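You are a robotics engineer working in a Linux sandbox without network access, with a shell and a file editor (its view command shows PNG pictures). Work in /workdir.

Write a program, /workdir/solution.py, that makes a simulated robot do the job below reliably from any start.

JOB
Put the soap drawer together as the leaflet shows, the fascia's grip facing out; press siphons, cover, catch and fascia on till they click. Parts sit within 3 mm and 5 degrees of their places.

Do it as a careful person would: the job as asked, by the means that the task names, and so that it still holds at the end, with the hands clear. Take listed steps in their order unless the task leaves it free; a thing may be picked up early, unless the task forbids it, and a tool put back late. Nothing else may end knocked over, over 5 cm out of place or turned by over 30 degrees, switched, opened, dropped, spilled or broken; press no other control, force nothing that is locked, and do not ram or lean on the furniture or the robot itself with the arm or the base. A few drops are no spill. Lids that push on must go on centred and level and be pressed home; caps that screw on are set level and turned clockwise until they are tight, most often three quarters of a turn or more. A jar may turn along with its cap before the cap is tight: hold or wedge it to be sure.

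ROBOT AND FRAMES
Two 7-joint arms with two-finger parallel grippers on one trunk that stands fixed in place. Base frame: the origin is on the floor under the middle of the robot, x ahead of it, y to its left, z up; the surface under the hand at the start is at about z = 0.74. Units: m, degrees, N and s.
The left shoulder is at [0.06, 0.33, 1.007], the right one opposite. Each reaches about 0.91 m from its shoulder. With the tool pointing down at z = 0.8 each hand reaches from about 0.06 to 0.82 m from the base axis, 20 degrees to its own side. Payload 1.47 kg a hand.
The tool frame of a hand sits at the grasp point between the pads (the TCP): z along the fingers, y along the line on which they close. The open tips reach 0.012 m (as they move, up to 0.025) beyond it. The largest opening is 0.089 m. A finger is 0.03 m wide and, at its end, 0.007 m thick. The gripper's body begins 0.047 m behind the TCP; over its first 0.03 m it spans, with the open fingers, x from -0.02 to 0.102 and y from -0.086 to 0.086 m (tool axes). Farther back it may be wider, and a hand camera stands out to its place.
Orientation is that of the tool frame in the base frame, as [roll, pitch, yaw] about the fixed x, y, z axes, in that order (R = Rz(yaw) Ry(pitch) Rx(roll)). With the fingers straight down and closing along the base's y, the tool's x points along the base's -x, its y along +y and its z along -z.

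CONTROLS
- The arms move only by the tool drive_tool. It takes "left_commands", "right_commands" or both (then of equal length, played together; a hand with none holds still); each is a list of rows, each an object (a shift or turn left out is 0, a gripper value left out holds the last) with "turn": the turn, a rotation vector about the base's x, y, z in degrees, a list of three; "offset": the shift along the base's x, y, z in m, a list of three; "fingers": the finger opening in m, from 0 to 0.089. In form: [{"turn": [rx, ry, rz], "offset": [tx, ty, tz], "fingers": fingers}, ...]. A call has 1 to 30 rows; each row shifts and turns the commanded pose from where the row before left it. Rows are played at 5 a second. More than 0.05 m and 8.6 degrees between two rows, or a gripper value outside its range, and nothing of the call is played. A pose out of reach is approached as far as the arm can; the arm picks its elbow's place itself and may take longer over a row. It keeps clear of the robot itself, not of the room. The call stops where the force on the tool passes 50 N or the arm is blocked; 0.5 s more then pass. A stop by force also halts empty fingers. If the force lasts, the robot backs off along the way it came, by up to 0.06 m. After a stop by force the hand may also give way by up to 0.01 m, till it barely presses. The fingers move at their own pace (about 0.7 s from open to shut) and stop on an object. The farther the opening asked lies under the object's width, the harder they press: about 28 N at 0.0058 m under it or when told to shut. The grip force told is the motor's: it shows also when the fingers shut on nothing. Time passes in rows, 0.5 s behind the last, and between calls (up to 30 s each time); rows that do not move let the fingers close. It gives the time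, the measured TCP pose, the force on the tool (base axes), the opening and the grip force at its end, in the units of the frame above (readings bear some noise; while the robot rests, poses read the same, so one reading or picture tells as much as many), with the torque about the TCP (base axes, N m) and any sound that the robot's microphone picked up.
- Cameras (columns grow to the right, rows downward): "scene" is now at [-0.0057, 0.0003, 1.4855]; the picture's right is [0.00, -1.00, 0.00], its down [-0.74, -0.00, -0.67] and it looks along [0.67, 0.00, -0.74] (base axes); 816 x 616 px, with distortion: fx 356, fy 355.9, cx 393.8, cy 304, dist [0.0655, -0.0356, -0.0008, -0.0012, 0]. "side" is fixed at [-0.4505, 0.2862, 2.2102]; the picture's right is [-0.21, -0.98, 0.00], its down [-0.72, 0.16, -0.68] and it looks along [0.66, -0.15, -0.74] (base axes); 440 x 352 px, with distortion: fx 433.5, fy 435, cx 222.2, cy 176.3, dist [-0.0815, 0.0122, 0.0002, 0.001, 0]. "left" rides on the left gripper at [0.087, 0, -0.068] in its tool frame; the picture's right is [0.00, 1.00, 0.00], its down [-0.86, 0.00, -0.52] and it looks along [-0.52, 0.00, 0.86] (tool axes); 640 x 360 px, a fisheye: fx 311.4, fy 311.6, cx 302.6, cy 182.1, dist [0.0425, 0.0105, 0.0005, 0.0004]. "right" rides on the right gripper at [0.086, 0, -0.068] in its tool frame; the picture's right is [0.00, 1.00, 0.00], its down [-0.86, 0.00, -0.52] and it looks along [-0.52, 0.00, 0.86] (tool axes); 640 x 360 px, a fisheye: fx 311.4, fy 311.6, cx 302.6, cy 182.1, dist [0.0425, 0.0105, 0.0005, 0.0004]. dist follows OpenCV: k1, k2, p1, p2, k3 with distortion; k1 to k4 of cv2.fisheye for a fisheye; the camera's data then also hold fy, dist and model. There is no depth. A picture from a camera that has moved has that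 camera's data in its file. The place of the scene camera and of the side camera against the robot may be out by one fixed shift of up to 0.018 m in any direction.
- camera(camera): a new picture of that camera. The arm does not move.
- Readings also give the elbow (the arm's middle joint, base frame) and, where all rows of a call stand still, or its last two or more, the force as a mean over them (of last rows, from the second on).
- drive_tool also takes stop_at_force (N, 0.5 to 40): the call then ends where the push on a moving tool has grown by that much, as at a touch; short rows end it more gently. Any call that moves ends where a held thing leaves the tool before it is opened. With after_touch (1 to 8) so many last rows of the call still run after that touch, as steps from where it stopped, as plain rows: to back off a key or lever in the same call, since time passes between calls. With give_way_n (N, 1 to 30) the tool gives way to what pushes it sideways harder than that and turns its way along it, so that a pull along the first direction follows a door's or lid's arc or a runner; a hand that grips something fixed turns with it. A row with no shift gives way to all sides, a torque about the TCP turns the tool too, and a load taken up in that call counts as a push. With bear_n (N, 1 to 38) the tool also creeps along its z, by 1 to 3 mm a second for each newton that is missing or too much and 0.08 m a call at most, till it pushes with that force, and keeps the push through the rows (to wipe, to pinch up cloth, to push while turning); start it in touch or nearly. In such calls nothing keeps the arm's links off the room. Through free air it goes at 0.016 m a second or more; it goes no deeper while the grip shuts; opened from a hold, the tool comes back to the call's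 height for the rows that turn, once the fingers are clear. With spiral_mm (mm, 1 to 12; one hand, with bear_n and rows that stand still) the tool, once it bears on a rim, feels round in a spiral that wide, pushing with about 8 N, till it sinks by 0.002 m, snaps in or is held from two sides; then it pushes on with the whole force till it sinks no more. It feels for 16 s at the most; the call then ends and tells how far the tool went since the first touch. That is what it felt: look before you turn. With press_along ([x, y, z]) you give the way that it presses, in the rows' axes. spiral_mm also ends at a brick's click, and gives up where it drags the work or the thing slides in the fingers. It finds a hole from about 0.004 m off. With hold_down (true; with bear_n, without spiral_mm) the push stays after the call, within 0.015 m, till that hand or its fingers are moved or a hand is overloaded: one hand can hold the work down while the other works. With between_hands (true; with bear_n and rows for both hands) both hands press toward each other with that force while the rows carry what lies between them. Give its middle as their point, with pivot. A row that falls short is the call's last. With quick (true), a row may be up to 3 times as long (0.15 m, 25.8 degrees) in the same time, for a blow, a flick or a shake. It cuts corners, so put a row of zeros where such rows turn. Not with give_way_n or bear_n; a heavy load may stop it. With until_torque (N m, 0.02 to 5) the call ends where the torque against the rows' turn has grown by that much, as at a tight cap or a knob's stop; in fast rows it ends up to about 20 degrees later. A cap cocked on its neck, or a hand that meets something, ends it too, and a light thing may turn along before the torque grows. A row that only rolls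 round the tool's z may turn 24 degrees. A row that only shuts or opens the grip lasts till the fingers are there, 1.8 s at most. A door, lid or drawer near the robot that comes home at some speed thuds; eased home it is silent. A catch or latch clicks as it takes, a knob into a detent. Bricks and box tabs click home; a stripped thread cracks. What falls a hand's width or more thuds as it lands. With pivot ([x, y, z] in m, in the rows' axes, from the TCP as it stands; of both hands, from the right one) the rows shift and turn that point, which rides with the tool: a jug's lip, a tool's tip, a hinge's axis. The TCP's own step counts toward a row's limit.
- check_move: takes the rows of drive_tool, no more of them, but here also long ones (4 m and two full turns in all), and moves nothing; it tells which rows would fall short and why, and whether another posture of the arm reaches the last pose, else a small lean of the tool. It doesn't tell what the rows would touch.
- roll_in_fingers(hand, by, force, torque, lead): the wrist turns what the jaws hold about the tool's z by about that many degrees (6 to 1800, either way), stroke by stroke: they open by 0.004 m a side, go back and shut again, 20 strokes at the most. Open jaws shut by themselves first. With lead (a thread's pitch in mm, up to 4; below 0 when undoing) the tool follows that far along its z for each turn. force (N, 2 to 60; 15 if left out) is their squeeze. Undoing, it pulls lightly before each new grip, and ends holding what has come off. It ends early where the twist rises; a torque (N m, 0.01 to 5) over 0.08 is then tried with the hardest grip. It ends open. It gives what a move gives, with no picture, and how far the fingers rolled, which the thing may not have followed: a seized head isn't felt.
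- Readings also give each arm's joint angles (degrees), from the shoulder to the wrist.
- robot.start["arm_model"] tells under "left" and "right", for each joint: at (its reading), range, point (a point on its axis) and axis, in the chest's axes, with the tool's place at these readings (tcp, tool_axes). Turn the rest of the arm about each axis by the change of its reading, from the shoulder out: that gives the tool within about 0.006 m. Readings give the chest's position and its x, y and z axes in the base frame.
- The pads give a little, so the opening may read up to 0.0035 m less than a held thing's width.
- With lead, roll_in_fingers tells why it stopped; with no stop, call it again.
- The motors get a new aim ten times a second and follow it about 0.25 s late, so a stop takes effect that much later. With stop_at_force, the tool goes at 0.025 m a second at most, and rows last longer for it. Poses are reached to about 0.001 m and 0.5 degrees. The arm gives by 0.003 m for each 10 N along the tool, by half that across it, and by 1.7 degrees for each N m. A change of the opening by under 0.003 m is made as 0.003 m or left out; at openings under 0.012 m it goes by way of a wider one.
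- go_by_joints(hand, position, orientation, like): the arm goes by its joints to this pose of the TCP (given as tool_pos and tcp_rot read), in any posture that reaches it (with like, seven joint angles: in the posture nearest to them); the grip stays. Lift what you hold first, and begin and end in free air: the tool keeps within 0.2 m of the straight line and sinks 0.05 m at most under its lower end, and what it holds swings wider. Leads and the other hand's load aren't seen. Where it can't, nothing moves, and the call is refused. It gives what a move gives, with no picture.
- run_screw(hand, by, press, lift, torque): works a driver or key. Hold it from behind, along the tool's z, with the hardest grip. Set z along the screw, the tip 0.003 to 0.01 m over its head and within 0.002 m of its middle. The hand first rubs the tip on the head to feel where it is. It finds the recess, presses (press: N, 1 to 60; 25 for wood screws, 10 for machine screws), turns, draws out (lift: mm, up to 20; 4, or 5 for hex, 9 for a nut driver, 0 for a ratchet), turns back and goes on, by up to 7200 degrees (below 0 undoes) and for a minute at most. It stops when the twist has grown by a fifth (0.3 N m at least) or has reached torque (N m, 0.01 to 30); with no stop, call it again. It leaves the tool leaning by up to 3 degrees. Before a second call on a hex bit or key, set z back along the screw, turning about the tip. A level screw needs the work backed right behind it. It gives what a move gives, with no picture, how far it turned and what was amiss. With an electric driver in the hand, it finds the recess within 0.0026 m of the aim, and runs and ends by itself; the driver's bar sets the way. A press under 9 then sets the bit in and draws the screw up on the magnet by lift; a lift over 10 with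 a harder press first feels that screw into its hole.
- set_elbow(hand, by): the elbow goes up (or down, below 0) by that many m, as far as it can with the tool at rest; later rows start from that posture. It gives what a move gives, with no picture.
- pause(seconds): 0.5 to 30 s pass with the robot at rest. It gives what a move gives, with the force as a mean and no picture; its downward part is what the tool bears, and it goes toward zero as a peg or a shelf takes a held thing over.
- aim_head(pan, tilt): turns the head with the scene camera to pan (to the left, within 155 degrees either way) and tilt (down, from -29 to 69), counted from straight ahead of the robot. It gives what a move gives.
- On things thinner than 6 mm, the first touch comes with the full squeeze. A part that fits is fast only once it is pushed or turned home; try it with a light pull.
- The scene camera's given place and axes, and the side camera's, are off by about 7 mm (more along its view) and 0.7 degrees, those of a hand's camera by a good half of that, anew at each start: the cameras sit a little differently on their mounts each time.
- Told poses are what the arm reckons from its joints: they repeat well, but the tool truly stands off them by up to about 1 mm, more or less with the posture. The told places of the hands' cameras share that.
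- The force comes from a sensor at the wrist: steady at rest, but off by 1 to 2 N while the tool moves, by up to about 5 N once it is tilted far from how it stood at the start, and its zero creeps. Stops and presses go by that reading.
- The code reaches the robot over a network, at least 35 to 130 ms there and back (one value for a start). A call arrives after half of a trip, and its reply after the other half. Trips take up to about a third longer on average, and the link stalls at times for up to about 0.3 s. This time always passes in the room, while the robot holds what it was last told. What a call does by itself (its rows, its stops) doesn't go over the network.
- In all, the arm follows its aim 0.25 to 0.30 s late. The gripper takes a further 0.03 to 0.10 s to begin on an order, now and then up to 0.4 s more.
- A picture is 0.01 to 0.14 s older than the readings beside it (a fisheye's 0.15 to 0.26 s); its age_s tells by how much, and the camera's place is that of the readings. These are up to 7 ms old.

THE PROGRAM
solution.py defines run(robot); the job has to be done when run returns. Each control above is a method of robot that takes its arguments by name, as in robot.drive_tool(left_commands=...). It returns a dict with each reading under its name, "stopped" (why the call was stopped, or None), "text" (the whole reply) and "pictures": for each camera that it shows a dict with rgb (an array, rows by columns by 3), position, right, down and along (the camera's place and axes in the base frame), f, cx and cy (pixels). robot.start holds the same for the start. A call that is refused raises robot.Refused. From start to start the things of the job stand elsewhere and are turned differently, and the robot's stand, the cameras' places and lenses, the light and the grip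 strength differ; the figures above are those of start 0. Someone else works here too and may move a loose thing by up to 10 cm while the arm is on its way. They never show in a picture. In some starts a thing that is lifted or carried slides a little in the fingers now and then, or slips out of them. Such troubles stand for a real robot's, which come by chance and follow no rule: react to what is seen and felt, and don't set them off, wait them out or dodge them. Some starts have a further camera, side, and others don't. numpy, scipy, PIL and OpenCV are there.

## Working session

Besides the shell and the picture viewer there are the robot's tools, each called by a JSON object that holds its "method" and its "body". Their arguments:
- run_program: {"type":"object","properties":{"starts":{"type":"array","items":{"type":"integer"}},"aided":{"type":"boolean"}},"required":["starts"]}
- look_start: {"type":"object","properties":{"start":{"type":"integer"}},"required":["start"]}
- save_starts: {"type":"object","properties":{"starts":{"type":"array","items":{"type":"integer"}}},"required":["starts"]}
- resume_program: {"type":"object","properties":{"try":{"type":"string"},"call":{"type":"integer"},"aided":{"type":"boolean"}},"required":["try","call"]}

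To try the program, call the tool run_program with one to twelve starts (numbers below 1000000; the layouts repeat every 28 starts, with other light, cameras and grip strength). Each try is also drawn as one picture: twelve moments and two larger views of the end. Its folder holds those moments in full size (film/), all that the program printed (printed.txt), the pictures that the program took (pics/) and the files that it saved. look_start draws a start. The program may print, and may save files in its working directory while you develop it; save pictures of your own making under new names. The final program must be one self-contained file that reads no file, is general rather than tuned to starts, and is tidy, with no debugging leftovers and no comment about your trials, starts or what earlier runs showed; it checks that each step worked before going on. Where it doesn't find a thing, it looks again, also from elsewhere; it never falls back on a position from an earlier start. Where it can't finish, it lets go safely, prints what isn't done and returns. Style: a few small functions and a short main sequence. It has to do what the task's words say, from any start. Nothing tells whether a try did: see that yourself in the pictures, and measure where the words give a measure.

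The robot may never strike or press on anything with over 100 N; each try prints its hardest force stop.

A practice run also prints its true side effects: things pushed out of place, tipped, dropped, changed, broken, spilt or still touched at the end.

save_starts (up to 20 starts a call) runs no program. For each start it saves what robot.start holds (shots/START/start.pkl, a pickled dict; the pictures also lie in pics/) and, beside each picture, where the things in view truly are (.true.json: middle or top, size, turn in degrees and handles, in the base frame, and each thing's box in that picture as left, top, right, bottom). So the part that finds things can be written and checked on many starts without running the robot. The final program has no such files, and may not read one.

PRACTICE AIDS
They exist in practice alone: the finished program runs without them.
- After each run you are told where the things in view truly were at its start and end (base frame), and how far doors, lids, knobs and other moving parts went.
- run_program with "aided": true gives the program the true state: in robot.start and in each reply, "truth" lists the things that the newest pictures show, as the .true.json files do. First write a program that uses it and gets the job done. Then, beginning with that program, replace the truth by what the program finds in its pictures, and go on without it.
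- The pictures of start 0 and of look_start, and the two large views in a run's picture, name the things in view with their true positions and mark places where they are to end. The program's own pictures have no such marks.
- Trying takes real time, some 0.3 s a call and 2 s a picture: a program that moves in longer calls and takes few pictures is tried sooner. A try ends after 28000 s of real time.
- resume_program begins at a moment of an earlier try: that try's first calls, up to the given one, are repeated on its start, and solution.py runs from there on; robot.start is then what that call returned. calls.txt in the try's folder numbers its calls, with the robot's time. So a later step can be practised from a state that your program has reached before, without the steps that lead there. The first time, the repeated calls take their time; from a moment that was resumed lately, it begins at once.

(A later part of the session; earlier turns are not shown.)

```bash
cd /workdir/runs; for d in 011*; do grep -B2 -A4 "slipped" $d/log.txt | cut -c1-150 | sed "s/^/${d#011_start} /" ; done | head -120; grep -h -B12 -A3 "left the tool" 011_start33/replies.txt | cut -c1-250| head -60
```

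```text
28 [133|c83|p14] MOVE green siphon r c2.0 lean 28>62 w24 g0.7 at(560,-210)
28 [143|c87|p15]   see green siphon s0.73 e0.0 up0 (587.7 -221.9) y-178 sure true(587 -224 12 y93 t90)
28 [150|c90|p15] !! Failed: the green siphon slipped out of the fingers
28 [156|c96|p16]   see shell s0.93 e0.0 up1 (480.5 59.5) y92 sure true(492 60 26 y92 t0)
28 [160|c100|p17]   see green siphon s0.78 e0.0 up0 (592.8 -219.9) y-176 sure true(592 -221 12 y4 t90)
28 [160|c100|p17] MOVE green siphon r c2.0 lean 28>62 w24 g0.7 at(560,-210)
28 [169|c104|p18]   see green siphon s0.73 e0.0 up0 (592.5 -219.3) y-177 sure true(592 -221 12 y4 t90)
33 [114|c64|p12] MOVE green siphon r c3.0 lean 28>62 w24 g0.7 at(560,-480)
33 [126|c68|p13]   see green siphon s0.72 e0.0 up0 (677.0 -310.8) y155 sure true(677 -313 12 y65 t90)
33 [138|c73|p13] !! Failed: the green siphon slipped out of the fingers
33 [143|c77|p14]   see shell s0.90 e0.0 up1 (547.1 -3.8) y107 sure true(560 -1 26 y107 t0)
33 [148|c81|p15]   see green siphon s0.73 e0.9 up0 (563.3 -434.5) y157 sure true(565 -434 12 y155 t90)
33 [148|c81|p15] MOVE green siphon r c2.2 lean 28>62 w24 g0.7 at(560,-420)
33 [162|c85|p16]   see green siphon s0.77 e0.0 up0 (564.9 -433.1) y156 sure true(565 -434 12 y155 t90)
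33 --
33 [455|c282|p47]   hold gate w28.1 s 0.79 0.81 max 0.81 d [ 0.2 -0.5 -0.1] [ 0.6 -0.  -0.9] est(552 -67 95 t1) true(552 -68 95 y-76 t1)
33 [455|c282|p47]   refit s0.86 [-0.4  0.1  0.2] [-0.3 -0.  -0.1]
33 [459|c284|p47] !! Failed: the gate slipped out of the fingers
33 [465|c290|p48]   see shell s0.85 e0.0 up1 (569.4 -9.4) y103 sure true(581 -9 26 y103 t0)
33 [468|c294|p49]   see block  [] sure true(672 352 9 y-12 t0)
33 [468|c294|p49]   see gate  []  true(552 -68 38 y-77 t0)
33 [480|c300|p50]   see block  [] sure true(672 352 9 y-12 t0)
44 [177|c107|p18] INSERT green siphon r c0.2 lean 0>0 w24 g0.0 at(501,-64)
44 [180|c111|p19]   see green siphon s0.75 e0.0 up1 (559.8 -389.7) y-180 sure true(559 -390 18 y-101 t0)
44 [190|c116|p19] !! Failed: the green siphon slipped out of the fingers
44 [193|c120|p20]   see shell s0.85 e0.0 up1 (543.7 -72.8) y85 sure true(555 -74 26 y85 t0)
44 [201|c124|p21]   see green siphon  []  true(520 -389 12 y44 t90)
44 [206|c128|p22]   see green siphon  []  true(520 -389 12 y44 t90)
44 [232|c148|p26]   see shell s0.74 e0.0 up1 (543.2 -73.1) y85 sure true(555 -74 26 y85 t0)
44 --
44 [680|c469|p72]   see block s0.92 e0.0 up1 (626.3 261.4) y129 sure true(626 262 9 y39 t0)
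44 [680|c469|p72]   see divider s0.73 e0.0 up1 (643.3 275.4) y130 sure true(643 275 38 y-51 t0)
44 [691|c474|p72] !! Failed: the divider slipped out of the fingers
44 [694|c478|p73]   see shell s0.85 e0.0 up1 (544.9 -71.8) y85 sure true(557 -73 26 y85 t0)
44 [697|c482|p74]   see block s0.79 e0.0 up1 (625.3 259.8) y129 sure true(626 262 9 y39 t0)
44 [697|c482|p74]   see divider s0.26 e0.0 up0 (562.2 53.1) y-4 sure true(553 64 3 y-94 t88)
44 [697|c482|p74] DRAG divider left (552.7 58.1 28.7 | 167.3 21.7 -58.7) [-96.3  53.1]
52 [656|c442|p70] HAND l c3.2 lean 28>44 w72 g1.4 at(450,80) / r c1.5 lean 0>0 w22 g0.0 at(560,-210)
52 [666|c446|p71]   see fascia s0.62 e0.0 up0 (786.3 208.2) y-123 sure true(787 210 11 y-124 t87)
52 [676|c451|p71] !! Failed: the fascia slipped out of the fingers
52 [680|c455|p72]   see shell s0.85 e0.0 up1 (486.9 3.4) y103 sure true(499 7 26 y103 t0)
52 [692|c461|p73]   see fascia s0.95 e0.0 up0 (787.5 180.9) y-103 sure true(787 180 11 y-103 t87)
52 [704|c467|p74]   see fascia s0.85 e0.0 up0 (787.6 179.8) y-103 sure true(787 180 11 y-103 t87)
52 [704|c467|p74] !! Failed: there is no way to take the fascia
```

```bash
cd /workdir/runs; grep -v "  see" 011_start17/log.txt | cut -c1-170 | sed -n 3,32p; echo; grep -v "  see" 011_start28/log.txt | cut -c1-170 | grep -B6 -A6 -m1 "no way home"; echo;  cut -c1-170 011_start44/log.txt | grep -A60 -m1 "see fascia.*" | grep -c . ;  cut -c1-170 011_start44/log.txt | tail -50
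```

```text
[ 77|c58|p11] MOVE shell l c0.8 lean 0>0 w3 g0.0 at(480,60)
[112|c71|p12]   touch 3N True z 60.5 left 2.0 
[125|c83|p14] MOVE green siphon r c2.4 lean 28>62 w24 g0.7 at(590,-330)
[148|c96|p16]   hold green siphon w23.9 s 0.71 0.71 max 0.71 d [0.3 0.4 0. ] [-0.  -0.4 -0.1] est(590 -331 53 t0) true(589 -330 52 y-90 t1)
[153|c99|p16]   touch 3N True z 31.0 left 3.5 
[160|c105|p17] INSERT green siphon r c0.3 lean 0>0 w24 g0.0 at(445,83)
[177|c117|p19]   hold green siphon w23.9 s 0.50 0.66 max 0.69 d [-1.   0.5  1.9] [-0.  7.  0.] est(444 83 77 t7) true(444 85 79 y-149 t1)
[177|c117|p19]   refit s0.82 [ 2.2 -0.6  0.1] [ 0.1 -0.   0.6]
[179|c121|p20]   hold green siphon w23.9 s 0.66 0.67 max 0.67 d [-0.   0.1 -0.1] [-0.3  0.1  0.1] est(446 82 78 t0) true(446 84 80 y-149 t7)
[179|c121|p20]   refit s0.85 [-0.1 -0.  -0.3] [-0.  0. -0.]
[184|c124|p20]   touch 7N True z 74.1 from goal [-0.4 -0.3 18.5] 
[187|c129|p21]   hold green siphon w23.9 s 0.62 0.68 max 0.68 d [ 0.4  0.2 -0. ] [-0.3  0.2  0.1] est(447 82 78 t1) true(447 85 80 y-149 t5)
[187|c129|p21]   refit s0.81 [0.1 0.7 0. ] [-0.   0.  -0.2]
[192|c132|p21]   touch 7N True z 71.0 from goal [-0.8 -2.3 15.3] 
[195|c137|p22]   hold green siphon w23.9 s 0.59 0.70 max 0.70 d [ 1.5 -0.3 -2.2] [ 0.1  0.2 -0. ] est(447 86 80 t0) true(447 87 81 y-150 t4)
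[195|c137|p22]   refit s0.85 [-0.4 -0.6  0.1] [-0.  -0.1  0.1]
[198|c141|p23]   hold green siphon w23.9 s 0.67 0.69 max 0.69 d [0.1 0.3 0.1] [-0.1 -0.   0.1] est(446 83 78 t0) true(446 83 78 y-149 t4)
[198|c141|p23]   refit s0.84 [ 0.2 -0.2 -0. ] [-0.  0.  0.]
[201|c144|p23]   touch 7N True z 83.1 from goal [ 1.6  2.6 29.2] 
[204|c149|p24]   hold green siphon w23.9 s 0.40 0.63 max 0.63 d [-2.5 -0.4  1.5] [-0.1 -2.3  0.1] est(445 81 78 t2) true(445 84 80 y-150 t9)
[204|c149|p24]   refit s0.82 [-0.7 -0.5 -0.1] [-0.  -0.   0.1]
[209|c152|p24]   touch 7N True z 82.1 from goal [ 0.7  0.1 27. ] 
[212|c157|p25]   hold green siphon w23.9 s 0.55 0.65 max 0.68 d [-3.6 -0.6  2.8] [ 0.1  3.1 -0. ] est(443 78 75 t3) true(445 84 80 y-150 t9)
[212|c157|p25]   refit s0.85 [ 0.  -0.3  0.1] [-0.   0.   0.1]
[214|c161|p26]   hold green siphon w23.9 s 0.56 0.60 max 0.62 d [ 0.1  0.3 -0. ] [-0.2  0.1  0. ] est(446 81 78 t0) true(448 87 82 y-150 t12)
[214|c161|p26]   refit s0.84 [-0.   0.1  0. ] [0.1 0.  0. ]
[219|c164|p26]   touch 7N True z 82.4 from goal [-1.3  0.2 25.2] 
[222|c169|p27]   hold green siphon w23.9 s 0.58 0.58 max 0.63 d [-0.3  0.3 -0.1] [-0. -0. -0.] est(446 81 78 t0) true(448 87 83 y-151 t14)
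[222|c169|p27]   refit s0.84 [-0.2  0.1 -0. ] [-0. -0.  0.]
[227|c172|p27]   touch 7N True z 77.3 from goal [-1.5 -4.2 20.2] 

[532|c348|p53]     cannot follow left (420.0 590.0 240.0 | 180.0 0.0 0.0) [ 89.7  50.2 -13.4  88.3 -49.5  77.1 136.2]
[532|c349|p53]     cannot follow left (420.0 590.0 240.0 | 180.0 0.0 0.0) [ 89.7  50.2 -13.4  88.3 -49.5  77.1 136.2]
[532|c350|p53]     cannot follow left (349.7 -154.4 244.4 | -135.3 50.8 -52.0) [ 89.7  50.2 -13.4  88.3 -49.5  77.1 136.2]
[532|c351|p53]     cannot follow left (318.9 -102.9 244.4 | -135.3 50.8 -52.0) [ 89.7  50.2 -13.4  88.3 -49.5  77.1 136.2]
[532|c352|p53]     cannot follow left (288.1 -51.4 244.4 | -135.3 50.8 -52.0) [ 89.7  50.2 -13.4  88.3 -49.5  77.1 136.2]
[532|c353|p53]     cannot follow left (247.0 17.2 244.4 | -135.3 50.8 -52.0) [ 89.7  50.2 -13.4  88.3 -49.5  77.1 136.2]
[532|c353|p53] !! Failed: the left hand finds no way home
[535|c356|p53]     cannot follow left (420.0 590.0 240.0 | 180.0 0.0 0.0) [ 89.9  50.4 -13.5  88.  -49.3  77.2 136.1]
[535|c357|p53]     cannot follow left (420.0 590.0 240.0 | 180.0 0.0 0.0) [ 89.9  50.4 -13.5  88.  -49.3  77.2 136.1]
[535|c358|p53]     cannot follow left (420.0 590.0 240.0 | 180.0 0.0 0.0) [ 89.9  50.4 -13.5  88.  -49.3  77.2 136.1]
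[535|c359|p53]     cannot follow left (420.0 590.0 240.0 | 180.0 0.0 0.0) [ 89.9  50.4 -13.5  88.  -49.3  77.2 136.1]
[535|c360|p53]     cannot follow left (348.7 -155.3 243.9 | -135.2 50.7 -52.0) [ 89.9  50.4 -13.5  88.  -49.3  77.2 136.1]
[535|c361|p53]     cannot follow left (318.0 -103.7 243.9 | -135.2 50.7 -52.0) [ 89.9  50.4 -13.5  88.  -49.3  77.2 136.1]

61
[920|c640|p99]   see catch s0.86 e0.0 up1 (563.7 -275.1) y-153 sure true(563 -275 13 y-150 t0)
[932|c648|p100]   hold catch w24.3 s 0.77 0.76 max 0.77 d [0.5 1.4 0.3] [0.4 0.  0.1] est(456 -53 72 t0) true(456 -54 73 y-97 t0)
[932|c648|p100]   refit s0.66 [ 0.8  1.5 -0.1] [-0.  -0.1  0.2]
[938|c652|p100]   touch 5N True z 81.1 from goal [0.3 0.4 2.8] 
[940|c653|p100]   touch 14N True z 80.9 from goal [0.7 0.8 2.6] 
[942|c654|p100]   touch 24N False z 80.6 from goal [0.8 0.9 2.3] 
[946|c655|p100]     right drive_tool stopped: None ['heard: snap']
[946|c655|p100]   touch 34N False z 77.3 from goal [ 3.   2.5 -1. ] SNAP
[950|c659|p101] DONE catch  true(460 -52 51 y-97 t0) true(565 -70 26 y84 t0)
[963|c665|p102]   see fascia s0.89 e0.4 up0 (851.2 207.9) y89 sure true(852 208 11 y89 t87)
[963|c665|p102] DRAG fascia left (820.6 290.6 48.7 | 175.9 24.7 99.7) [-108.7   16.8]
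[974|c669|p102]   touch 5N True z 46.8 left 8.2 
[983|c675|p103]   see fascia s0.88 e0.9 up0 (850.5 208.7) y89 sure true(851 208 11 y89 t87)
[996|c681|p104]   see fascia s0.69 e0.3 up0 (852.5 208.7) y88 sure true(851 208 11 y89 t87)
[996|c681|p104] DRAG fascia left (819.6 199.6 48.7 | 176.0 24.7 99.6) [-108.7   16.7]
[1016|c687|p104]   touch 5N True z 47.0 left 8.4 
[1025|c693|p105]   see fascia s0.90 e1.0 up0 (850.6 208.7) y89 sure true(851 208 11 y89 t87)
[1038|c699|p106]   see fascia s0.74 e0.3 up0 (852.3 208.9) y88 sure true(851 208 11 y89 t87)
[1038|c699|p106] DRAG fascia left (819.6 199.6 48.7 | 176.0 24.7 99.6) [-108.7   16.6]
[1053|c703|p106] !! Failed: the left hand did not arrive: it fell short
[1059|c709|p107]   see shell s0.84 e0.0 up1 (553.0 -69.0) y84 sure true(565 -70 26 y84 t0)
[1064|c713|p108]   see fascia s0.91 e0.4 up0 (850.7 208.0) y89 sure true(851 208 11 y89 t87)
[1064|c713|p108] DRAG fascia left (819.6 290.6 48.7 | 175.9 24.7 99.7) [-108.7   16.8]
[1076|c717|p108]   touch 5N True z 46.8 left 8.2 
[1085|c723|p109]   see fascia s0.88 e0.8 up0 (849.6 209.1) y90 sure true(850 209 11 y89 t87)
[1098|c729|p110]   see fascia s0.71 e0.4 up0 (851.4 209.4) y89 sure true(850 209 11 y89 t87)
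[1098|c729|p110] DRAG fascia left (818.6 199.6 48.7 | 176.0 24.7 99.6) [-108.7   16.6]
[1119|c735|p110]   touch 5N True z 46.7 left 8.1 
[1129|c741|p111]   see fascia s0.87 e0.2 up0 (848.7 209.0) y90 sure true(850 209 11 y89 t87)
[1144|c748|p112]   see fascia s0.70 e0.3 up0 (850.7 209.2) y89 sure true(850 209 11 y89 t87)
[1144|c748|p112] DRAG fascia left (817.6 199.6 48.7 | 176.0 24.7 99.6) [-108.7   16.6]
[1160|c752|p112] !! Failed: the left hand did not arrive: it fell short
[1166|c758|p113]   see shell s0.85 e0.0 up1 (552.9 -68.6) y84 sure true(565 -70 26 y84 t0)
[1173|c763|p114]   see fascia s0.91 e0.2 up0 (849.1 208.4) y89 sure true(850 209 11 y89 t87)
[1173|c763|p114] DRAG fascia left (817.6 291.6 48.7 | 175.9 24.7 99.7) [-108.7   16.8]
[1187|c767|p114]   touch 5N True z 46.7 left 8.1 
[1196|c773|p115]   see fascia s0.89 e0.6 up0 (848.7 209.1) y89 sure true(849 209 11 y89 t87)
[1210|c779|p116]   see fascia s0.72 e0.2 up0 (850.5 209.2) y89 sure true(849 209 11 y89 t87)
[1210|c779|p116] DRAG fascia left (817.6 199.6 48.7 | 176.0 24.7 99.6) [-108.7   16.6]
[1232|c785|p116]   touch 5N True z 46.8 left 8.2 
[1241|c791|p117]   see fascia s0.88 e0.6 up0 (847.9 209.2) y89 sure true(849 209 11 y89 t87)
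[1256|c798|p118]   see fascia s0.62 e0.0 up0 (850.4 209.4) y89 sure true(849 209 11 y89 t87)
[1256|c798|p118] DRAG fascia left (817.6 199.6 48.7 | 176.0 24.7 99.6) [-108.7   16.6]
[1276|c804|p118]   touch 5N True z 46.8 left 8.2 
[1285|c810|p119]   see fascia s0.86 e0.2 up0 (847.6 209.1) y90 sure true(848 209 11 y89 t87)
[1298|c816|p120]   see fascia s0.71 e0.2 up0 (849.4 209.3) y89 sure true(848 209 11 y89 t87)
[1298|c816|p120] DRAG fascia left (816.6 199.6 48.7 | 176.0 24.7 99.6) [-108.7   16.6]
[1321|c822|p120]   touch 5N True z 46.9 left 8.3 
[1326|c824|p120] !! Failed: the fascia could not be put in place
[1326|c824|p120] END real 3819 cpu 168
```

```bash
cd /workdir/runs; awk '/^#66[89] |^#67[01] /{p=1} /^#672 /{p=0} p' 011_start44/replies.txt | grep -E "^#|left_tool_pos|left_wrist_force|left_joint|stopp|left_width" | cut -c1-200; sed -n 660,675p 011_start44/calls.txt | cut -c1-200; cat 011_start44/printed.txt | head; cat ../dev/t_plan.py
```

```text
#668 left drive_tool {'left_commands': 1}
left_tool_pos: [0.8204, 0.2905, 0.7985]
left_wrist_force: [0.0, 0.6, -0.2]
left_width: 0.0
left_joint angles: [5.8, 54.4, -4.4, 72.7, 11.7, 28.3, -103.9]
#669 left drive_tool {'left_commands': 20, 'stop_at_force': 5}
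left_tool_pos: [0.8212, 0.2905, 0.7868]
left_wrist_force: [-0.1, 0.1, 1.1]
left_width: 0.0
left_joint angles: [5.5, 56.1, -4.2, 71.5, 11.4, 28.3, -103.7]
stopped in row 18 (left hand): the force on the tool changed by as much as was asked; the commanded pose now lies on the row's line, as far along as the tool got
#670 left drive_tool {'left_commands': 14}
left_tool_pos: [0.7108, 0.3076, 0.7847]
left_wrist_force: [-0.2, 0.5, 0.2]
left_width: 0.0
left_joint angles: [2.4, 36.7, 0.0, 107.3, 13.0, 11.7, -108.5]
#671 left drive_tool {'left_commands': 4}
left_tool_pos: [0.6887, 0.3113, 0.8348]
left_wrist_force: [-0.3, 0.3, 0.5]
left_width: 0.0
left_joint angles: [2.6, 27.2, -0.8, 113.2, 11.8, 15.4, -107.5]
#673 left drive_tool {'left_commands': 9}
left_tool_pos: [0.6906, 0.2324, 0.898]
left_wrist_force: [-0.2, 0.4, 0.1]
left_width: 0.0876
left_joint angles: [2.5, 23.7, 6.9, 104.5, -4.6, 32.0, -147.2]
#674 left pause {'seconds': 0.5}
left_tool_pos: [0.6905, 0.2328, 0.8977]
left_wrist_force: [-0.2, 0.3, 0.1]
left_width: 0.0876
left_joint angles: [2.5, 23.7, 6.9, 104.6, -4.6, 32.0, -147.1]
#675 left camera {'camera': 'left'}
#677 left drive_tool {'left_commands': 24}
left_tool_pos: [0.4197, 0.5897, 0.9802]
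left_wrist_force: [-0.3, 0.4, 0.1]
left_width: 0.0876
left_joint angles: [-13.9, -5.9, -21.0, 120.8, -2.6, 64.6, -33.6]
#679 right drive_tool {'right_commands': 24}
left_tool_pos: [0.4199, 0.5899, 0.9804]
left_wrist_force: [0.0, 0.4, 0.2]
left_width: 0.0876
left_joint angles: [-13.9, -5.8, -21.0, 120.7, -2.7, 64.6, -33.7]
#680 right pause {'seconds': 0.5}
left_tool_pos: [0.4202, 0.5896, 0.9804]
left_wrist_force: [-0.1, 0.4, 0.2]
left_width: 0.0876
left_joint angles: [-13.9, -5.8, -21.0, 120.7, -2.7, 64.6, -33.7]
#681 right camera {'camera': 'right'}
#683 right drive_tool {'right_commands': 25}
left_tool_pos: [0.4202, 0.5896, 0.9804]
left_wrist_force: [-0.3, 0.5, 0.5]
left_width: 0.0876
left_joint angles: [-13.9, -5.8, -21.0, 120.7, -2.7, 64.6, -33.7]
#685 left drive_tool {'left_commands': 17}
left_tool_pos: [0.8189, 0.1993, 0.8174]
left_wrist_force: [-0.6, 0.2, -0.6]
left_width: 0.0
left_joint angles: [7.8, 54.6, 3.1, 69.0, -4.9, 31.7, -85.8]
#686 left drive_tool {'left_commands': 1}
left_tool_pos: [0.8194, 0.2, 0.7995]
left_wrist_force: [-0.3, 0.5, -0.1]
left_width: 0.0
left_joint angles: [7.5, 56.4, 3.3, 68.8, -5.2, 29.9, -86.3]
#687 left drive_tool {'left_commands': 21, 'stop_at_force': 5}
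left_tool_pos: [0.8206, 0.1996, 0.787]
left_wrist_force: [0.3, 0.4, 0.9]
left_width: 0.0
left_joint angles: [7.7, 57.9, 3.1, 68.4, -5.5, 28.5, -86.0]
stopped in row 20 (left hand): the force on the tool changed by as much as was asked; the commanded pose now lies on the row's line, as far along as the tool got
#688 left drive_tool {'left_commands': 14}
left_tool_pos: [0.7106, 0.2168, 0.7849]
left_wrist_force: [-0.3, 0.3, 0.3]
left_width: 0.0
left_joint angles: [7.1, 37.9, 2.5, 105.8, -7.4, 11.1, -83.2]
#689 left drive_tool {'left_commands': 4}
left_tool_pos: [0.6877, 0.221, 0.835]
left_wrist_force: [-0.2, 0.8, 0.4]
left_width: 0.0
left_joint angles: [5.8, 28.3, 3.9, 112.1, -7.2, 14.4, -83.5]
#691 left drive_tool {'left_commands': 8}
left_tool_pos: [0.6915, 0.2331, 0.8976]
left_wrist_force: [0.1, 0.1, 0.0]
left_width: 0.0883
left_joint angles: [-9.4, 25.3, 20.2, 103.7, -15.5, 33.5, -139.3]
#692 left pause {'seconds': 0.5}
left_tool_pos: [0.6917, 0.2326, 0.8978]
left_wrist_force: [0.0, 0.2, 0.2]
left_width: 0.0883
left_joint angles: [-9.3, 25.3, 20.2, 103.8, -15.6, 33.3, -139.2]
#693 left camera {'camera': 'left'}
#695 left drive_tool {'left_commands': 24}
left_tool_pos: [0.4196, 0.5893, 0.9787]
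left_wrist_force: [0.2, 0.6, 0.2]
left_width: 0.0883
left_joint angles: [-28.2, -5.5, -7.3, 121.1, -1.0, 64.2, -35.2]
#697 right drive_tool {'right_commands': 24}
left_tool_pos: [0.4202, 0.5898, 0.979]
left_wrist_force: [-0.3, 0.3, 0.5]
left_width: 0.0883
left_joint angles: [-28.2, -5.4, -7.3, 121.0, -0.9, 64.2, -35.2]
#698 right pause {'seconds': 0.5}
left_tool_pos: [0.4202, 0.5898, 0.979]
left_wrist_force: [-0.4, 0.4, 0.4]
left_width: 0.0883
left_joint angles: [-28.2, -5.4, -7.3, 121.0, -0.9, 64.2, -35.2]
#699 right camera {'camera': 'right'}
#701 right drive_tool {'right_commands': 25}
left_tool_pos: [0.4202, 0.5898, 0.9791]
left_wrist_force: [-0.2, 0.4, 0.5]
left_width: 0.0883
left_joint angles: [-28.2, -5.4, -7.3, 121.0, -0.9, 64.2, -35.3]
#703 left drive_tool {'left_commands': 17}
left_tool_pos: [0.8206, 0.1989, 0.8225]
left_wrist_force: [0.4, -0.3, 1.5]
left_width: 0.0
left_joint angles: [1.7, 55.1, 12.4, 68.5, -17.6, 32.5, -79.1]
#704 left drive_tool {'left_commands': 1}
left_tool_pos: [0.8196, 0.1999, 0.8192]
left_wrist_force: [-0.1, 0.5, 0.3]
left_width: 0.0101
left_joint angles: [1.6, 55.2, 12.4, 68.6, -17.6, 32.7, -79.1]
#705 left drive_tool {'left_commands': 4}
left_tool_pos: [0.7971, 0.2036, 0.8677]
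left_wrist_force: [-0.4, -0.2, 0.0]
left_width: 0.0101
left_joint angles: [-0.1, 45.8, 13.7, 77.1, -17.0, 33.8, -78.9]
#707 left drive_tool {'left_commands': 9}
left_tool_pos: [0.5521, -0.0687, 0.9379]
left_wrist_force: [-0.1, 0.4, 0.4]
left_width: 0.0876
left_joint angles: [21.3, 36.7, 26.3, 74.0, -16.3, 73.0, -81.2]
#708 left pause {'seconds': 0.5}
left_tool_pos: [0.5515, -0.069, 0.9376]
left_wrist_force: [-0.1, 0.6, 0.4]
left_width: 0.0876
left_joint angles: [21.3, 36.7, 26.3, 74.0, -16.2, 73.0, -81.2]
#709 left camera {'camera': 'left'}
#711 left drive_tool {'left_commands': 12}
left_tool_pos: [0.7998, 0.2168, 0.8977]
left_wrist_force: [-0.5, -0.1, -0.3]
left_width: 0.0876
left_joint angles: [-6.9, 49.2, 25.4, 66.6, -24.4, 48.8, -138.7]
#712 left pause {'seconds': 0.5}
left_tool_pos: [0.7996, 0.2168, 0.8978]
left_wrist_force: [-0.1, 0.2, 0.6]
left_width: 0.0876
left_joint angles: [-6.9, 49.0, 25.4, 66.8, -24.5, 48.6, -138.5]
#713 left camera {'camera': 'left'}
#715 left drive_tool {'left_commands': 8}
left_tool_pos: [0.8202, 0.2909, 0.8188]
left_wrist_force: [-0.3, 0.4, 0.4]
left_width: 0.0
left_joint angles: [-7.3, 53.3, 14.1, 72.6, -13.4, 30.6, -90.2]
#716 left drive_tool {'left_commands': 1}
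left_tool_pos: [0.8199, 0.2901, 0.7989]
left_wrist_force: [0.3, 0.3, 0.2]
left_width: 0.0
left_joint angles: [-6.8, 55.2, 13.3, 72.6, -13.8, 28.7, -89.2]
#717 left drive_tool {'left_commands': 21, 'stop_at_force': 5}
left_tool_pos: [0.8203, 0.2899, 0.7868]
left_wrist_force: [-0.1, 0.4, 1.3]
left_width: 0.0
left_joint angles: [-6.6, 56.6, 13.1, 72.2, -14.1, 27.8, -89.1]
stopped in row 18 (left hand): the force on the tool changed by as much as was asked; the commanded pose now lies on the row's line, as far along as the tool got
#718 left drive_tool {'left_commands': 14}
left_tool_pos: [0.7102, 0.3066, 0.7852]
left_wrist_force: [-0.1, 0.4, 0.4]
left_width: 0.0
left_joint angles: [-12.0, 37.6, 13.4, 107.6, -15.9, 11.3, -86.7]
#719 left drive_tool {'left_commands': 4}
left_tool_pos: [0.6875, 0.3098, 0.8356]
left_wrist_force: [-0.4, 0.7, 0.4]
left_width: 0.0
left_joint angles: [-16.3, 28.2, 17.6, 113.8, -13.8, 14.8, -88.4]
#721 left drive_tool {'left_commands': 9}
left_tool_pos: [0.69, 0.2336, 0.8975]
left_wrist_force: [-0.1, 0.7, 0.3]
left_width: 0.088
left_joint angles: [-20.6, 27.3, 32.7, 104.1, -24.6, 34.1, -134.3]
#722 left pause {'seconds': 0.5}
left_tool_pos: [0.6899, 0.2333, 0.8972]
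left_wrist_force: [0.0, 0.5, 0.5]
left_width: 0.088
left_joint angles: [-20.6, 27.3, 32.7, 104.1, -24.6, 34.1, -134.2]
#723 left camera {'camera': 'left'}
#725 left drive_tool {'left_commands': 24}
left_tool_pos: [0.4196, 0.5894, 0.9807]
left_wrist_force: [-0.1, 0.6, 0.9]
left_width: 0.088
left_joint angles: [-41.5, -5.4, 5.3, 120.7, 0.9, 64.7, -36.7]
#727 right drive_tool {'right_commands': 24}
left_tool_pos: [0.4195, 0.5895, 0.9804]
left_wrist_force: [0.0, 0.6, 0.5]
left_width: 0.088
left_joint angles: [-41.5, -5.3, 5.3, 120.6, 0.8, 64.8, -36.8]
#728 right pause {'seconds': 0.5}
left_tool_pos: [0.4197, 0.5894, 0.9803]
left_wrist_force: [0.1, 0.6, 0.5]
left_width: 0.088
left_joint angles: [-41.4, -5.3, 5.3, 120.6, 0.8, 64.8, -36.8]
#729 right camera {'camera': 'right'}
#731 right drive_tool {'right_commands': 25}
left_tool_pos: [0.4196, 0.5894, 0.9804]
left_wrist_force: [0.0, 0.7, 0.3]
left_width: 0.088
left_joint angles: [-41.4, -5.3, 5.3, 120.6, 0.8, 64.8, -36.8]
#733 left drive_tool {'left_commands': 17}
left_tool_pos: [0.8184, 0.2012, 0.819]
left_wrist_force: [0.2, 0.6, 0.1]
left_width: 0.0
left_joint angles: [-4.1, 56.5, 21.2, 68.5, -28.3, 34.2, -74.0]
#734 left drive_tool {'left_commands': 1}
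left_tool_pos: [0.8182, 0.199, 0.7976]
left_wrist_force: [-0.2, 0.6, -0.3]
left_width: 0.0
left_joint angles: [-3.1, 58.6, 20.1, 68.0, -29.1, 32.7, -73.1]
#735 left drive_tool {'left_commands': 19, 'stop_at_force': 5}
left_tool_pos: [0.8188, 0.1989, 0.7867]
left_wrist_force: [-2.0, 0.8, 3.0]
left_width: 0.0
left_joint angles: [-2.8, 59.8, 19.6, 67.5, -29.4, 31.8, -72.9]
stopped in row 17 (left hand): the force on the tool changed by as much as was asked; the commanded pose now lies on the row's line, as far along as the tool got
#736 left drive_tool {'left_commands': 14}
left_tool_pos: [0.7094, 0.2155, 0.7836]
left_wrist_force: [0.1, 0.6, 0.3]
left_width: 0.0
left_joint angles: [-6.2, 39.7, 15.7, 103.9, -34.5, 14.6, -62.9]
#737 left drive_tool {'left_commands': 4}
left_tool_pos: [0.6859, 0.2186, 0.8341]
left_wrist_force: [-0.4, 0.7, 0.0]
left_width: 0.0
left_joint angles: [-10.5, 30.3, 20.4, 110.9, -31.4, 17.3, -65.3]
#739 left drive_tool {'left_commands': 10}
left_tool_pos: [0.6905, 0.2336, 0.8983]
left_wrist_force: [-0.2, 0.9, 0.2]
left_width: 0.0876
left_joint angles: [-27.4, 30.2, 41.2, 102.9, -31.9, 36.9, -129.2]
#740 left pause {'seconds': 0.5}
left_tool_pos: [0.6909, 0.2337, 0.8985]
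left_wrist_force: [0.0, 1.0, 0.2]
left_width: 0.0876
left_joint angles: [-27.4, 30.1, 41.1, 103.0, -32.0, 36.7, -129.1]
#741 left camera {'camera': 'left'}
#742 left set_elbow {'hand': 'left', 'by': 0.2}
left_tool_pos: [0.6909, 0.2338, 0.8985]
left_wrist_force: [0.1, 0.4, 0.2]
left_width: 0.0876
left_joint angles: [-20.6, 27.5, 32.9, 103.6, -24.8, 34.8, -133.6]
#744 left drive_tool {'left_commands': 24}
left_tool_pos: [0.4193, 0.5893, 0.9799]
left_wrist_force: [0.0, 0.7, 0.3]
left_width: 0.0876
left_joint angles: [-42.0, -5.5, 5.9, 121.0, 0.8, 64.4, -36.8]
#746 right drive_tool {'right_commands': 24}
left_tool_pos: [0.4195, 0.5892, 0.9796]
left_wrist_force: [-0.3, 0.5, 0.3]
left_width: 0.0876
left_joint angles: [-42.0, -5.5, 5.9, 120.9, 0.7, 64.5, -36.9]
#747 right pause {'seconds': 0.5}
left_tool_pos: [0.4195, 0.5892, 0.9796]
left_wrist_force: [-0.3, 0.4, 0.4]
left_width: 0.0876
left_joint angles: [-42.0, -5.5, 5.9, 120.9, 0.7, 64.5, -36.9]
#748 right camera {'camera': 'right'}
#750 right drive_tool {'right_commands': 25}
left_tool_pos: [0.4194, 0.5893, 0.9796]
left_wrist_force: [-0.1, 0.5, 0.1]
left_width: 0.0876
left_joint angles: [-42.0, -5.5, 5.9, 120.9, 0.7, 64.5, -36.9]
#752 left drive_tool {'left_commands': 17}
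left_tool_pos: [0.8186, 0.198, 0.8226]
left_wrist_force: [0.3, -0.2, 1.6]
left_width: 0.0
left_joint angles: [-4.3, 56.3, 21.9, 68.5, -29.3, 34.3, -73.2]
#753 left drive_tool {'left_commands': 1}
left_tool_pos: [0.8176, 0.1997, 0.8189]
left_wrist_force: [-0.4, 0.5, -0.1]
left_width: 0.0101
left_joint angles: [-4.3, 56.6, 21.8, 68.4, -29.3, 34.5, -73.3]
#754 left drive_tool {'left_commands': 4}
left_tool_pos: [0.7945, 0.2035, 0.8694]
left_wrist_force: [0.1, 0.4, 0.3]
left_width: 0.0101
left_joint angles: [-7.1, 47.1, 23.7, 77.2, -28.0, 35.6, -73.0]
#756 left drive_tool {'left_commands': 9}
left_tool_pos: [0.553, -0.0688, 0.9368]
left_wrist_force: [0.1, 0.8, 0.2]
left_width: 0.0883
left_joint angles: [15.0, 38.9, 36.1, 74.1, -22.8, 73.8, -77.8]
#757 left pause {'seconds': 0.5}
left_tool_pos: [0.5531, -0.0689, 0.9365]
left_wrist_force: [-0.1, 0.7, 0.0]
left_width: 0.0883
left_joint angles: [15.0, 39.0, 36.1, 73.9, -22.7, 73.9, -77.9]
#758 left camera {'camera': 'left'}
#759 left set_elbow {'hand': 'left', 'by': 0.2}
left_tool_pos: [0.553, -0.0691, 0.9357]
left_wrist_force: [-0.2, 0.6, 0.2]
left_width: 0.0883
left_joint angles: [20.0, 37.1, 28.1, 74.2, -17.3, 72.6, -80.7]
#761 left drive_tool {'left_commands': 12}
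left_tool_pos: [0.7984, 0.2158, 0.8979]
left_wrist_force: [-0.1, 0.9, 0.0]
left_width: 0.0883
left_joint angles: [-7.5, 49.0, 26.6, 67.1, -26.3, 49.0, -137.2]
#762 left pause {'seconds': 0.5}
left_tool_pos: [0.7984, 0.216, 0.8981]
left_wrist_force: [0.0, 0.4, 0.0]
left_width: 0.0883
left_joint angles: [-7.5, 49.0, 26.6, 67.2, -26.3, 48.9, -137.2]
#763 left camera {'camera': 'left'}
#765 left drive_tool {'left_commands': 8}
left_tool_pos: [0.8171, 0.2929, 0.8186]
left_wrist_force: [-0.1, 0.5, 0.1]
left_width: 0.0
left_joint angles: [-8.6, 52.8, 15.4, 73.9, -15.2, 30.1, -89.0]
#766 left drive_tool {'left_commands': 1}
left_tool_pos: [0.8179, 0.2919, 0.7988]
left_wrist_force: [0.1, 0.4, -0.4]
left_width: 0.0
left_joint angles: [-7.8, 54.9, 14.5, 73.5, -15.9, 28.5, -88.4]
#767 left drive_tool {'left_commands': 21, 'stop_at_force': 5}
left_tool_pos: [0.8188, 0.292, 0.7867]
left_wrist_force: [-0.3, 0.1, 0.4]
left_width: 0.0
left_joint angles: [-7.8, 56.2, 14.4, 73.4, -16.1, 26.8, -88.4]
stopped in row 18 (left hand): the force on the tool changed by as much as was asked; the commanded pose now lies on the row's line, as far along as the tool got
#768 left drive_tool {'left_commands': 14}
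left_tool_pos: [0.7091, 0.3087, 0.7857]
left_wrist_force: [-0.1, 0.2, 0.2]
left_width: 0.0
left_joint angles: [-13.5, 37.6, 14.6, 107.9, -18.0, 11.3, -85.7]
#769 left drive_tool {'left_commands': 4}
left_tool_pos: [0.6852, 0.3116, 0.8351]
left_wrist_force: [0.0, 0.3, 0.1]
left_width: 0.0
left_joint angles: [-18.1, 28.2, 19.2, 114.2, -15.6, 14.7, -87.5]
#771 left drive_tool {'left_commands': 9}
left_tool_pos: [0.6889, 0.2336, 0.8988]
left_wrist_force: [0.8, 0.5, 0.5]
left_width: 0.0876
left_joint angles: [-22.2, 27.5, 34.5, 104.4, -25.9, 34.3, -133.2]
#772 left pause {'seconds': 0.5}
left_tool_pos: [0.6886, 0.2335, 0.8982]
left_wrist_force: [0.3, 0.7, -0.1]
left_width: 0.0876
left_joint angles: [-22.3, 27.5, 34.6, 104.4, -25.9, 34.2, -133.3]
#773 left camera {'camera': 'left'}
#775 left drive_tool {'left_commands': 24}
left_tool_pos: [0.4199, 0.5906, 0.9796]
left_wrist_force: [-0.3, 0.8, -0.3]
left_width: 0.0876
left_joint angles: [-43.6, -5.2, 7.3, 120.6, 0.9, 64.6, -36.3]
#777 right drive_tool {'right_commands': 24}
left_tool_pos: [0.4201, 0.5903, 0.9797]
left_wrist_force: [0.1, 0.7, 0.1]
left_width: 0.0876
left_joint angles: [-43.5, -5.2, 7.3, 120.5, 0.9, 64.7, -36.4]
#778 right pause {'seconds': 0.5}
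left_tool_pos: [0.4201, 0.5903, 0.9797]
left_wrist_force: [0.1, 0.7, 0.1]
left_width: 0.0876
left_joint angles: [-43.5, -5.2, 7.3, 120.5, 0.9, 64.7, -36.4]
#779 right camera {'camera': 'right'}
#781 right drive_tool {'right_commands': 25}
left_tool_pos: [0.4201, 0.5904, 0.9797]
left_wrist_force: [0.2, 0.5, 0.0]
left_width: 0.0876
left_joint angles: [-43.5, -5.2, 7.3, 120.5, 0.9, 64.7, -36.4]
#783 left drive_tool {'left_commands': 17}
left_tool_pos: [0.8176, 0.2006, 0.8186]
left_wrist_force: [-0.2, 0.5, -0.1]
left_width: 0.0
left_joint angles: [-4.9, 56.5, 22.5, 69.0, -30.0, 34.0, -73.3]
#784 left drive_tool {'left_commands': 1}
left_tool_pos: [0.818, 0.1986, 0.7991]
left_wrist_force: [0.2, 0.6, 0.1]
left_width: 0.0
left_joint angles: [-3.9, 58.8, 21.5, 67.7, -30.6, 33.3, -72.7]
#785 left drive_tool {'left_commands': 21, 'stop_at_force': 5}
left_tool_pos: [0.8186, 0.1986, 0.7868]
left_wrist_force: [0.1, 0.6, 0.8]
left_width: 0.0
left_joint angles: [-3.6, 60.0, 20.8, 67.5, -31.0, 32.0, -72.3]
stopped in row 18 (left hand): the force on the tool changed by as much as was asked; the commanded pose now lies on the row's line, as far along as the tool got
#786 left drive_tool {'left_commands': 14}
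left_tool_pos: [0.7087, 0.216, 0.7848]
left_wrist_force: [0.4, 0.6, -0.1]
left_width: 0.0
left_joint angles: [-7.6, 39.7, 17.2, 104.0, -36.1, 15.1, -62.3]
#787 left drive_tool {'left_commands': 4}
left_tool_pos: [0.6849, 0.2185, 0.8349]
left_wrist_force: [0.3, 0.6, 0.1]
left_width: 0.0
left_joint angles: [-12.1, 30.5, 22.2, 110.7, -32.6, 18.1, -64.9]
#789 left drive_tool {'left_commands': 10}
left_tool_pos: [0.6909, 0.2338, 0.8981]
left_wrist_force: [0.1, 0.5, -0.1]
left_width: 0.0876
left_joint angles: [-28.7, 30.9, 42.7, 102.8, -33.0, 37.2, -128.9]
#790 left pause {'seconds': 0.5}
left_tool_pos: [0.6909, 0.2339, 0.8981]
left_wrist_force: [0.2, 0.6, 0.0]
left_width: 0.0876
left_joint angles: [-28.7, 30.9, 42.7, 102.7, -33.0, 37.2, -128.8]
#791 left camera {'camera': 'left'}
#792 left set_elbow {'hand': 'left', 'by': 0.2}
left_tool_pos: [0.6903, 0.234, 0.8985]
left_wrist_force: [-0.3, 0.2, 0.0]
left_width: 0.0876
left_joint angles: [-0.5, 23.8, 10.0, 104.5, -6.6, 32.4, -145.7]
#794 left drive_tool {'left_commands': 24}
left_tool_pos: [0.4199, 0.5899, 0.9792]
left_wrist_force: [0.1, 0.5, 0.0]
left_width: 0.0876
left_joint angles: [-17.3, -5.4, -18.0, 120.6, -1.7, 64.7, -34.6]
#796 right drive_tool {'right_commands': 24}
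left_tool_pos: [0.4202, 0.5899, 0.9792]
left_wrist_force: [0.1, 0.4, -0.1]
left_width: 0.0876
left_joint angles: [-17.3, -5.3, -18.0, 120.5, -1.8, 64.8, -34.7]
#797 right pause {'seconds': 0.5}
left_tool_pos: [0.4202, 0.5899, 0.9792]
left_wrist_force: [0.0, 0.4, 0.0]
left_width: 0.0876
left_joint angles: [-17.3, -5.3, -18.0, 120.5, -1.8, 64.8, -34.7]
#798 right camera {'camera': 'right'}
#800 right drive_tool {'right_commands': 25}
left_tool_pos: [0.4203, 0.5898, 0.9792]
left_wrist_force: [0.0, 0.0, 0.3]
left_width: 0.0876
left_joint angles: [-17.3, -5.3, -18.0, 120.5, -1.8, 64.8, -34.7]
#802 left drive_tool {'left_commands': 17}
left_tool_pos: [0.8186, 0.198, 0.8217]
left_wrist_force: [0.4, 0.4, 0.7]
left_width: 0.0
left_joint angles: [6.6, 54.1, 4.9, 69.6, -7.3, 31.3, -84.6]
#803 left drive_tool {'left_commands': 1}
left_tool_pos: [0.8168, 0.2015, 0.7955]
left_wrist_force: [0.1, 0.5, -0.3]
left_width: 0.0
left_joint angles: [6.8, 56.2, 4.3, 69.9, -7.8, 29.2, -84.2]
#804 left drive_tool {'left_commands': 18, 'stop_at_force': 5}
left_tool_pos: [0.8175, 0.2005, 0.7868]
left_wrist_force: [0.2, 0.5, 0.7]
left_width: 0.0
left_joint angles: [6.5, 57.3, 4.7, 69.6, -7.7, 28.3, -84.3]
stopped in row 16 (left hand): the force on the tool changed by as much as was asked; the commanded pose now lies on the row's line, as far along as the tool got
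#805 left drive_tool {'left_commands': 14}
left_tool_pos: [0.7078, 0.2174, 0.7858]
left_wrist_force: [0.3, 0.5, 0.0]
left_width: 0.0
left_joint angles: [5.8, 37.5, 3.7, 106.4, -10.0, 11.2, -80.9]
#806 left drive_tool {'left_commands': 4}
left_tool_pos: [0.6843, 0.2208, 0.8352]
left_wrist_force: [0.1, 0.4, -0.2]
left_width: 0.0
left_joint angles: [4.1, 28.0, 5.6, 112.6, -9.4, 14.7, -81.4]
#808 left drive_tool {'left_commands': 10}
left_tool_pos: [0.6897, 0.2337, 0.8983]
left_wrist_force: [0.0, 0.7, 0.0]
left_width: 0.088
left_joint angles: [-12.2, 25.1, 23.0, 104.5, -16.6, 33.0, -139.3]
#809 left pause {'seconds': 0.5}
left_tool_pos: [0.6897, 0.2338, 0.8981]
left_wrist_force: [-0.1, 0.7, -0.1]
left_width: 0.088
left_joint angles: [-12.1, 25.2, 23.0, 104.5, -16.5, 33.0, -139.2]
#810 left camera {'camera': 'left'}
#812 left drive_tool {'left_commands': 24}
left_tool_pos: [0.419, 0.5901, 0.9809]
left_wrist_force: [0.4, 0.7, 0.1]
left_width: 0.088
left_joint angles: [-31.0, -5.2, -4.9, 120.4, -0.1, 65.1, -36.0]
#814 right drive_tool {'right_commands': 24}
left_tool_pos: [0.4193, 0.5903, 0.9806]
left_wrist_force: [0.1, 0.8, 0.2]
left_width: 0.088
left_joint angles: [-31.0, -5.1, -4.9, 120.3, -0.2, 65.1, -36.0]
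#815 right pause {'seconds': 0.5}
left_tool_pos: [0.4201, 0.59, 0.9806]
left_wrist_force: [0.1, 0.6, 0.1]
left_width: 0.088
left_joint angles: [-31.0, -5.1, -4.8, 120.3, -0.2, 65.1, -36.0]
#816 right camera {'camera': 'right'}
#818 right drive_tool {'right_commands': 25}
left_tool_pos: [0.4201, 0.59, 0.9806]
left_wrist_force: [0.2, 0.5, 0.3]
left_width: 0.088
left_joint angles: [-31.0, -5.1, -4.8, 120.3, -0.2, 65.1, -36.0]
#820 left drive_tool {'left_commands': 17}
left_tool_pos: [0.8158, 0.2004, 0.8194]
left_wrist_force: [0.2, 0.3, 0.0]
left_width: 0.0
left_joint angles: [0.5, 54.4, 13.8, 70.3, -19.3, 31.9, -78.0]
#821 left drive_tool {'left_commands': 1}
left_tool_pos: [0.8167, 0.1983, 0.7973]
left_wrist_force: [0.4, 0.2, 0.1]
left_width: 0.0
left_joint angles: [0.8, 56.9, 13.5, 69.7, -19.7, 30.0, -78.2]
#822 left drive_tool {'left_commands': 19, 'stop_at_force': 5}
left_tool_pos: [0.8172, 0.2002, 0.7869]
left_wrist_force: [0.4, 0.8, 0.5]
left_width: 0.0
left_joint angles: [1.4, 58.3, 12.7, 68.6, -20.0, 30.1, -77.5]
stopped in row 17 (left hand): the force on the tool changed by as much as was asked; the commanded pose now lies on the row's line, as far along as the tool got
#823 left drive_tool {'left_commands': 14}
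left_tool_pos: [0.7075, 0.217, 0.7848]
left_wrist_force: [0.3, 0.4, 0.1]
left_width: 0.0
left_joint angles: [-0.7, 38.2, 9.9, 105.3, -23.9, 13.1, -70.5]
#824 left drive_tool {'left_commands': 4}
left_tool_pos: [0.6846, 0.2196, 0.8348]
left_wrist_force: [0.1, 0.4, -0.2]
left_width: 0.0
left_joint angles: [-3.9, 28.9, 13.7, 111.5, -21.8, 16.5, -72.2]
660 950.4 s pause
661 950.5 s camera
662 950.8 s check_move
663 955.9 s drive_tool
664 956.0 s check_move
665 961.5 s drive_tool
666 962.6 s pause
667 962.7 s camera
668 967.1 s check_move
669 969.3 s drive_tool
670 970.3 s drive_tool
671 974.4 s drive_tool
672 977.9 s drive_tool
673 979.4 s drive_tool
674 979.6 s check_move
675 982.1 s drive_tool
Trying again, as the green siphon slipped out of the fingers.
Trying again, as the green siphon does not go into its seat.
Trying again, as the blue siphon does not go into its seat.
Trying again, as the divider slipped out of the fingers.
Trying again, as the left hand did not arrive: it fell short.
Trying again, as the left hand did not arrive: it fell short.
Stopping, as the fascia could not be put in place.
Not home: fascia
from off import *
def true_poses(n):
    T=truth_of(n); P={}
    for name,tn in TN.items():
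        k=KINDS[name]
        if name=='block': continue
        o=T[tn]; x,y=np.array(o['centre'][:2])*1000; yaw=o['yaw']
        if name=='shell': P[name]=shift(x,y)@turn(z=yaw)@shift(0,12,0)
        elif name in PLATES: P[name]=shift(x,y,4)@turn(z=yaw)
        elif 'siphon' in name: P[name]=k.resting(ON_FRONT,x,y,yaw+90)
        else: P[name]=k.resting(k.rests[0],x,y,yaw)
    P['block']=shift(*(P['gate'][:3,3]+P['divider'][:3,3])/2-(0,0,4))@turn(z=T['liquid gate']['yaw'])
    P['leaflet']={10:shift(790,-130)@turn(z=-103),12:shift(780,-130)@turn(z=-90)}.get(n,shift(860,-30)@turn(z=-90))
    return P
def lean(T): return np.degrees(np.arccos(min(1,-T[2,2])))
def show(m): return '%s c%.1f lean %.0f>%.0f w%.0f g%.1f at(%.0f,%.0f)'%(m.arm.side[0],m.cost,lean(m.grasp.tool),lean(m.target@inv(m.grasp.hold)),m.grasp.width,m.grasp.cost,*m.target[:2,3])
def sim(n):
    b=Bench(FakeRobot(start_of(n))); b.poses=true_poses(n); t=time.time(); out=[]
    m=plan_shell(b)
    if m: out.append('SHELL '+show(m)+' %.1f>%.1f'%(awkwardness(b,b.poses['shell'][None])[0],awkwardness(b,m.target[None])[0])); b.poses['shell']=m.target
    else: out.append('shell stays %.1f'%awkwardness(b,b.poses['shell'][None])[0])
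    for name in ORDER:
        o=name+':'
        for k in range(5):
            m=plan_insert(b,name,b.poses[name])
            if m:
                o+=' INS '+show(m); b.seated[name]=inv(b.poses['shell'])@m.target; del b.poses[name]; break
            if name=='fascia' and b.poses[name][2,2]<0.5:
                h=plan_handover(b,name)
                if h: o+=' HAND '+show(h[0])+' / '+show(h[1]); b.poses[name]=h[1].target; continue
            elif (m:=plan_transfer(b,name,UPRIGHT)): o+=' STAND '+show(m); b.poses[name]=m.target; continue
            if (m:=plan_transfer(b,name,KINDS[name].rests[0])): o+=' FETCH '+show(m); b.poses[name]=m.target; continue
            if (d:=plan_drag(b,name)): o+=' DRAG %s %.0f'%(d[0].side[0],lean(d[1])); b.poses[name]=d[2]@b.poses[name]; continue
            o+=' !!!STUCK'; break
        else: o+=' !!!LOOP'
        out.append(o)
    return out,time.time()-t
if __name__=='__main__':
    for n in eval(sys.argv[1]):
        o,t=sim(n)
        if len(sys.argv)>2: o=[x for x in o if any(k in x for k in('SHELL','shell','FETCH','DRAG','!!!','HAND')) or __import__('re').search(r'c([3-9]|\d\d)\.',x)]
        print(n,'%.0fs'%t,*o,sep='\n  ',flush=True)
```

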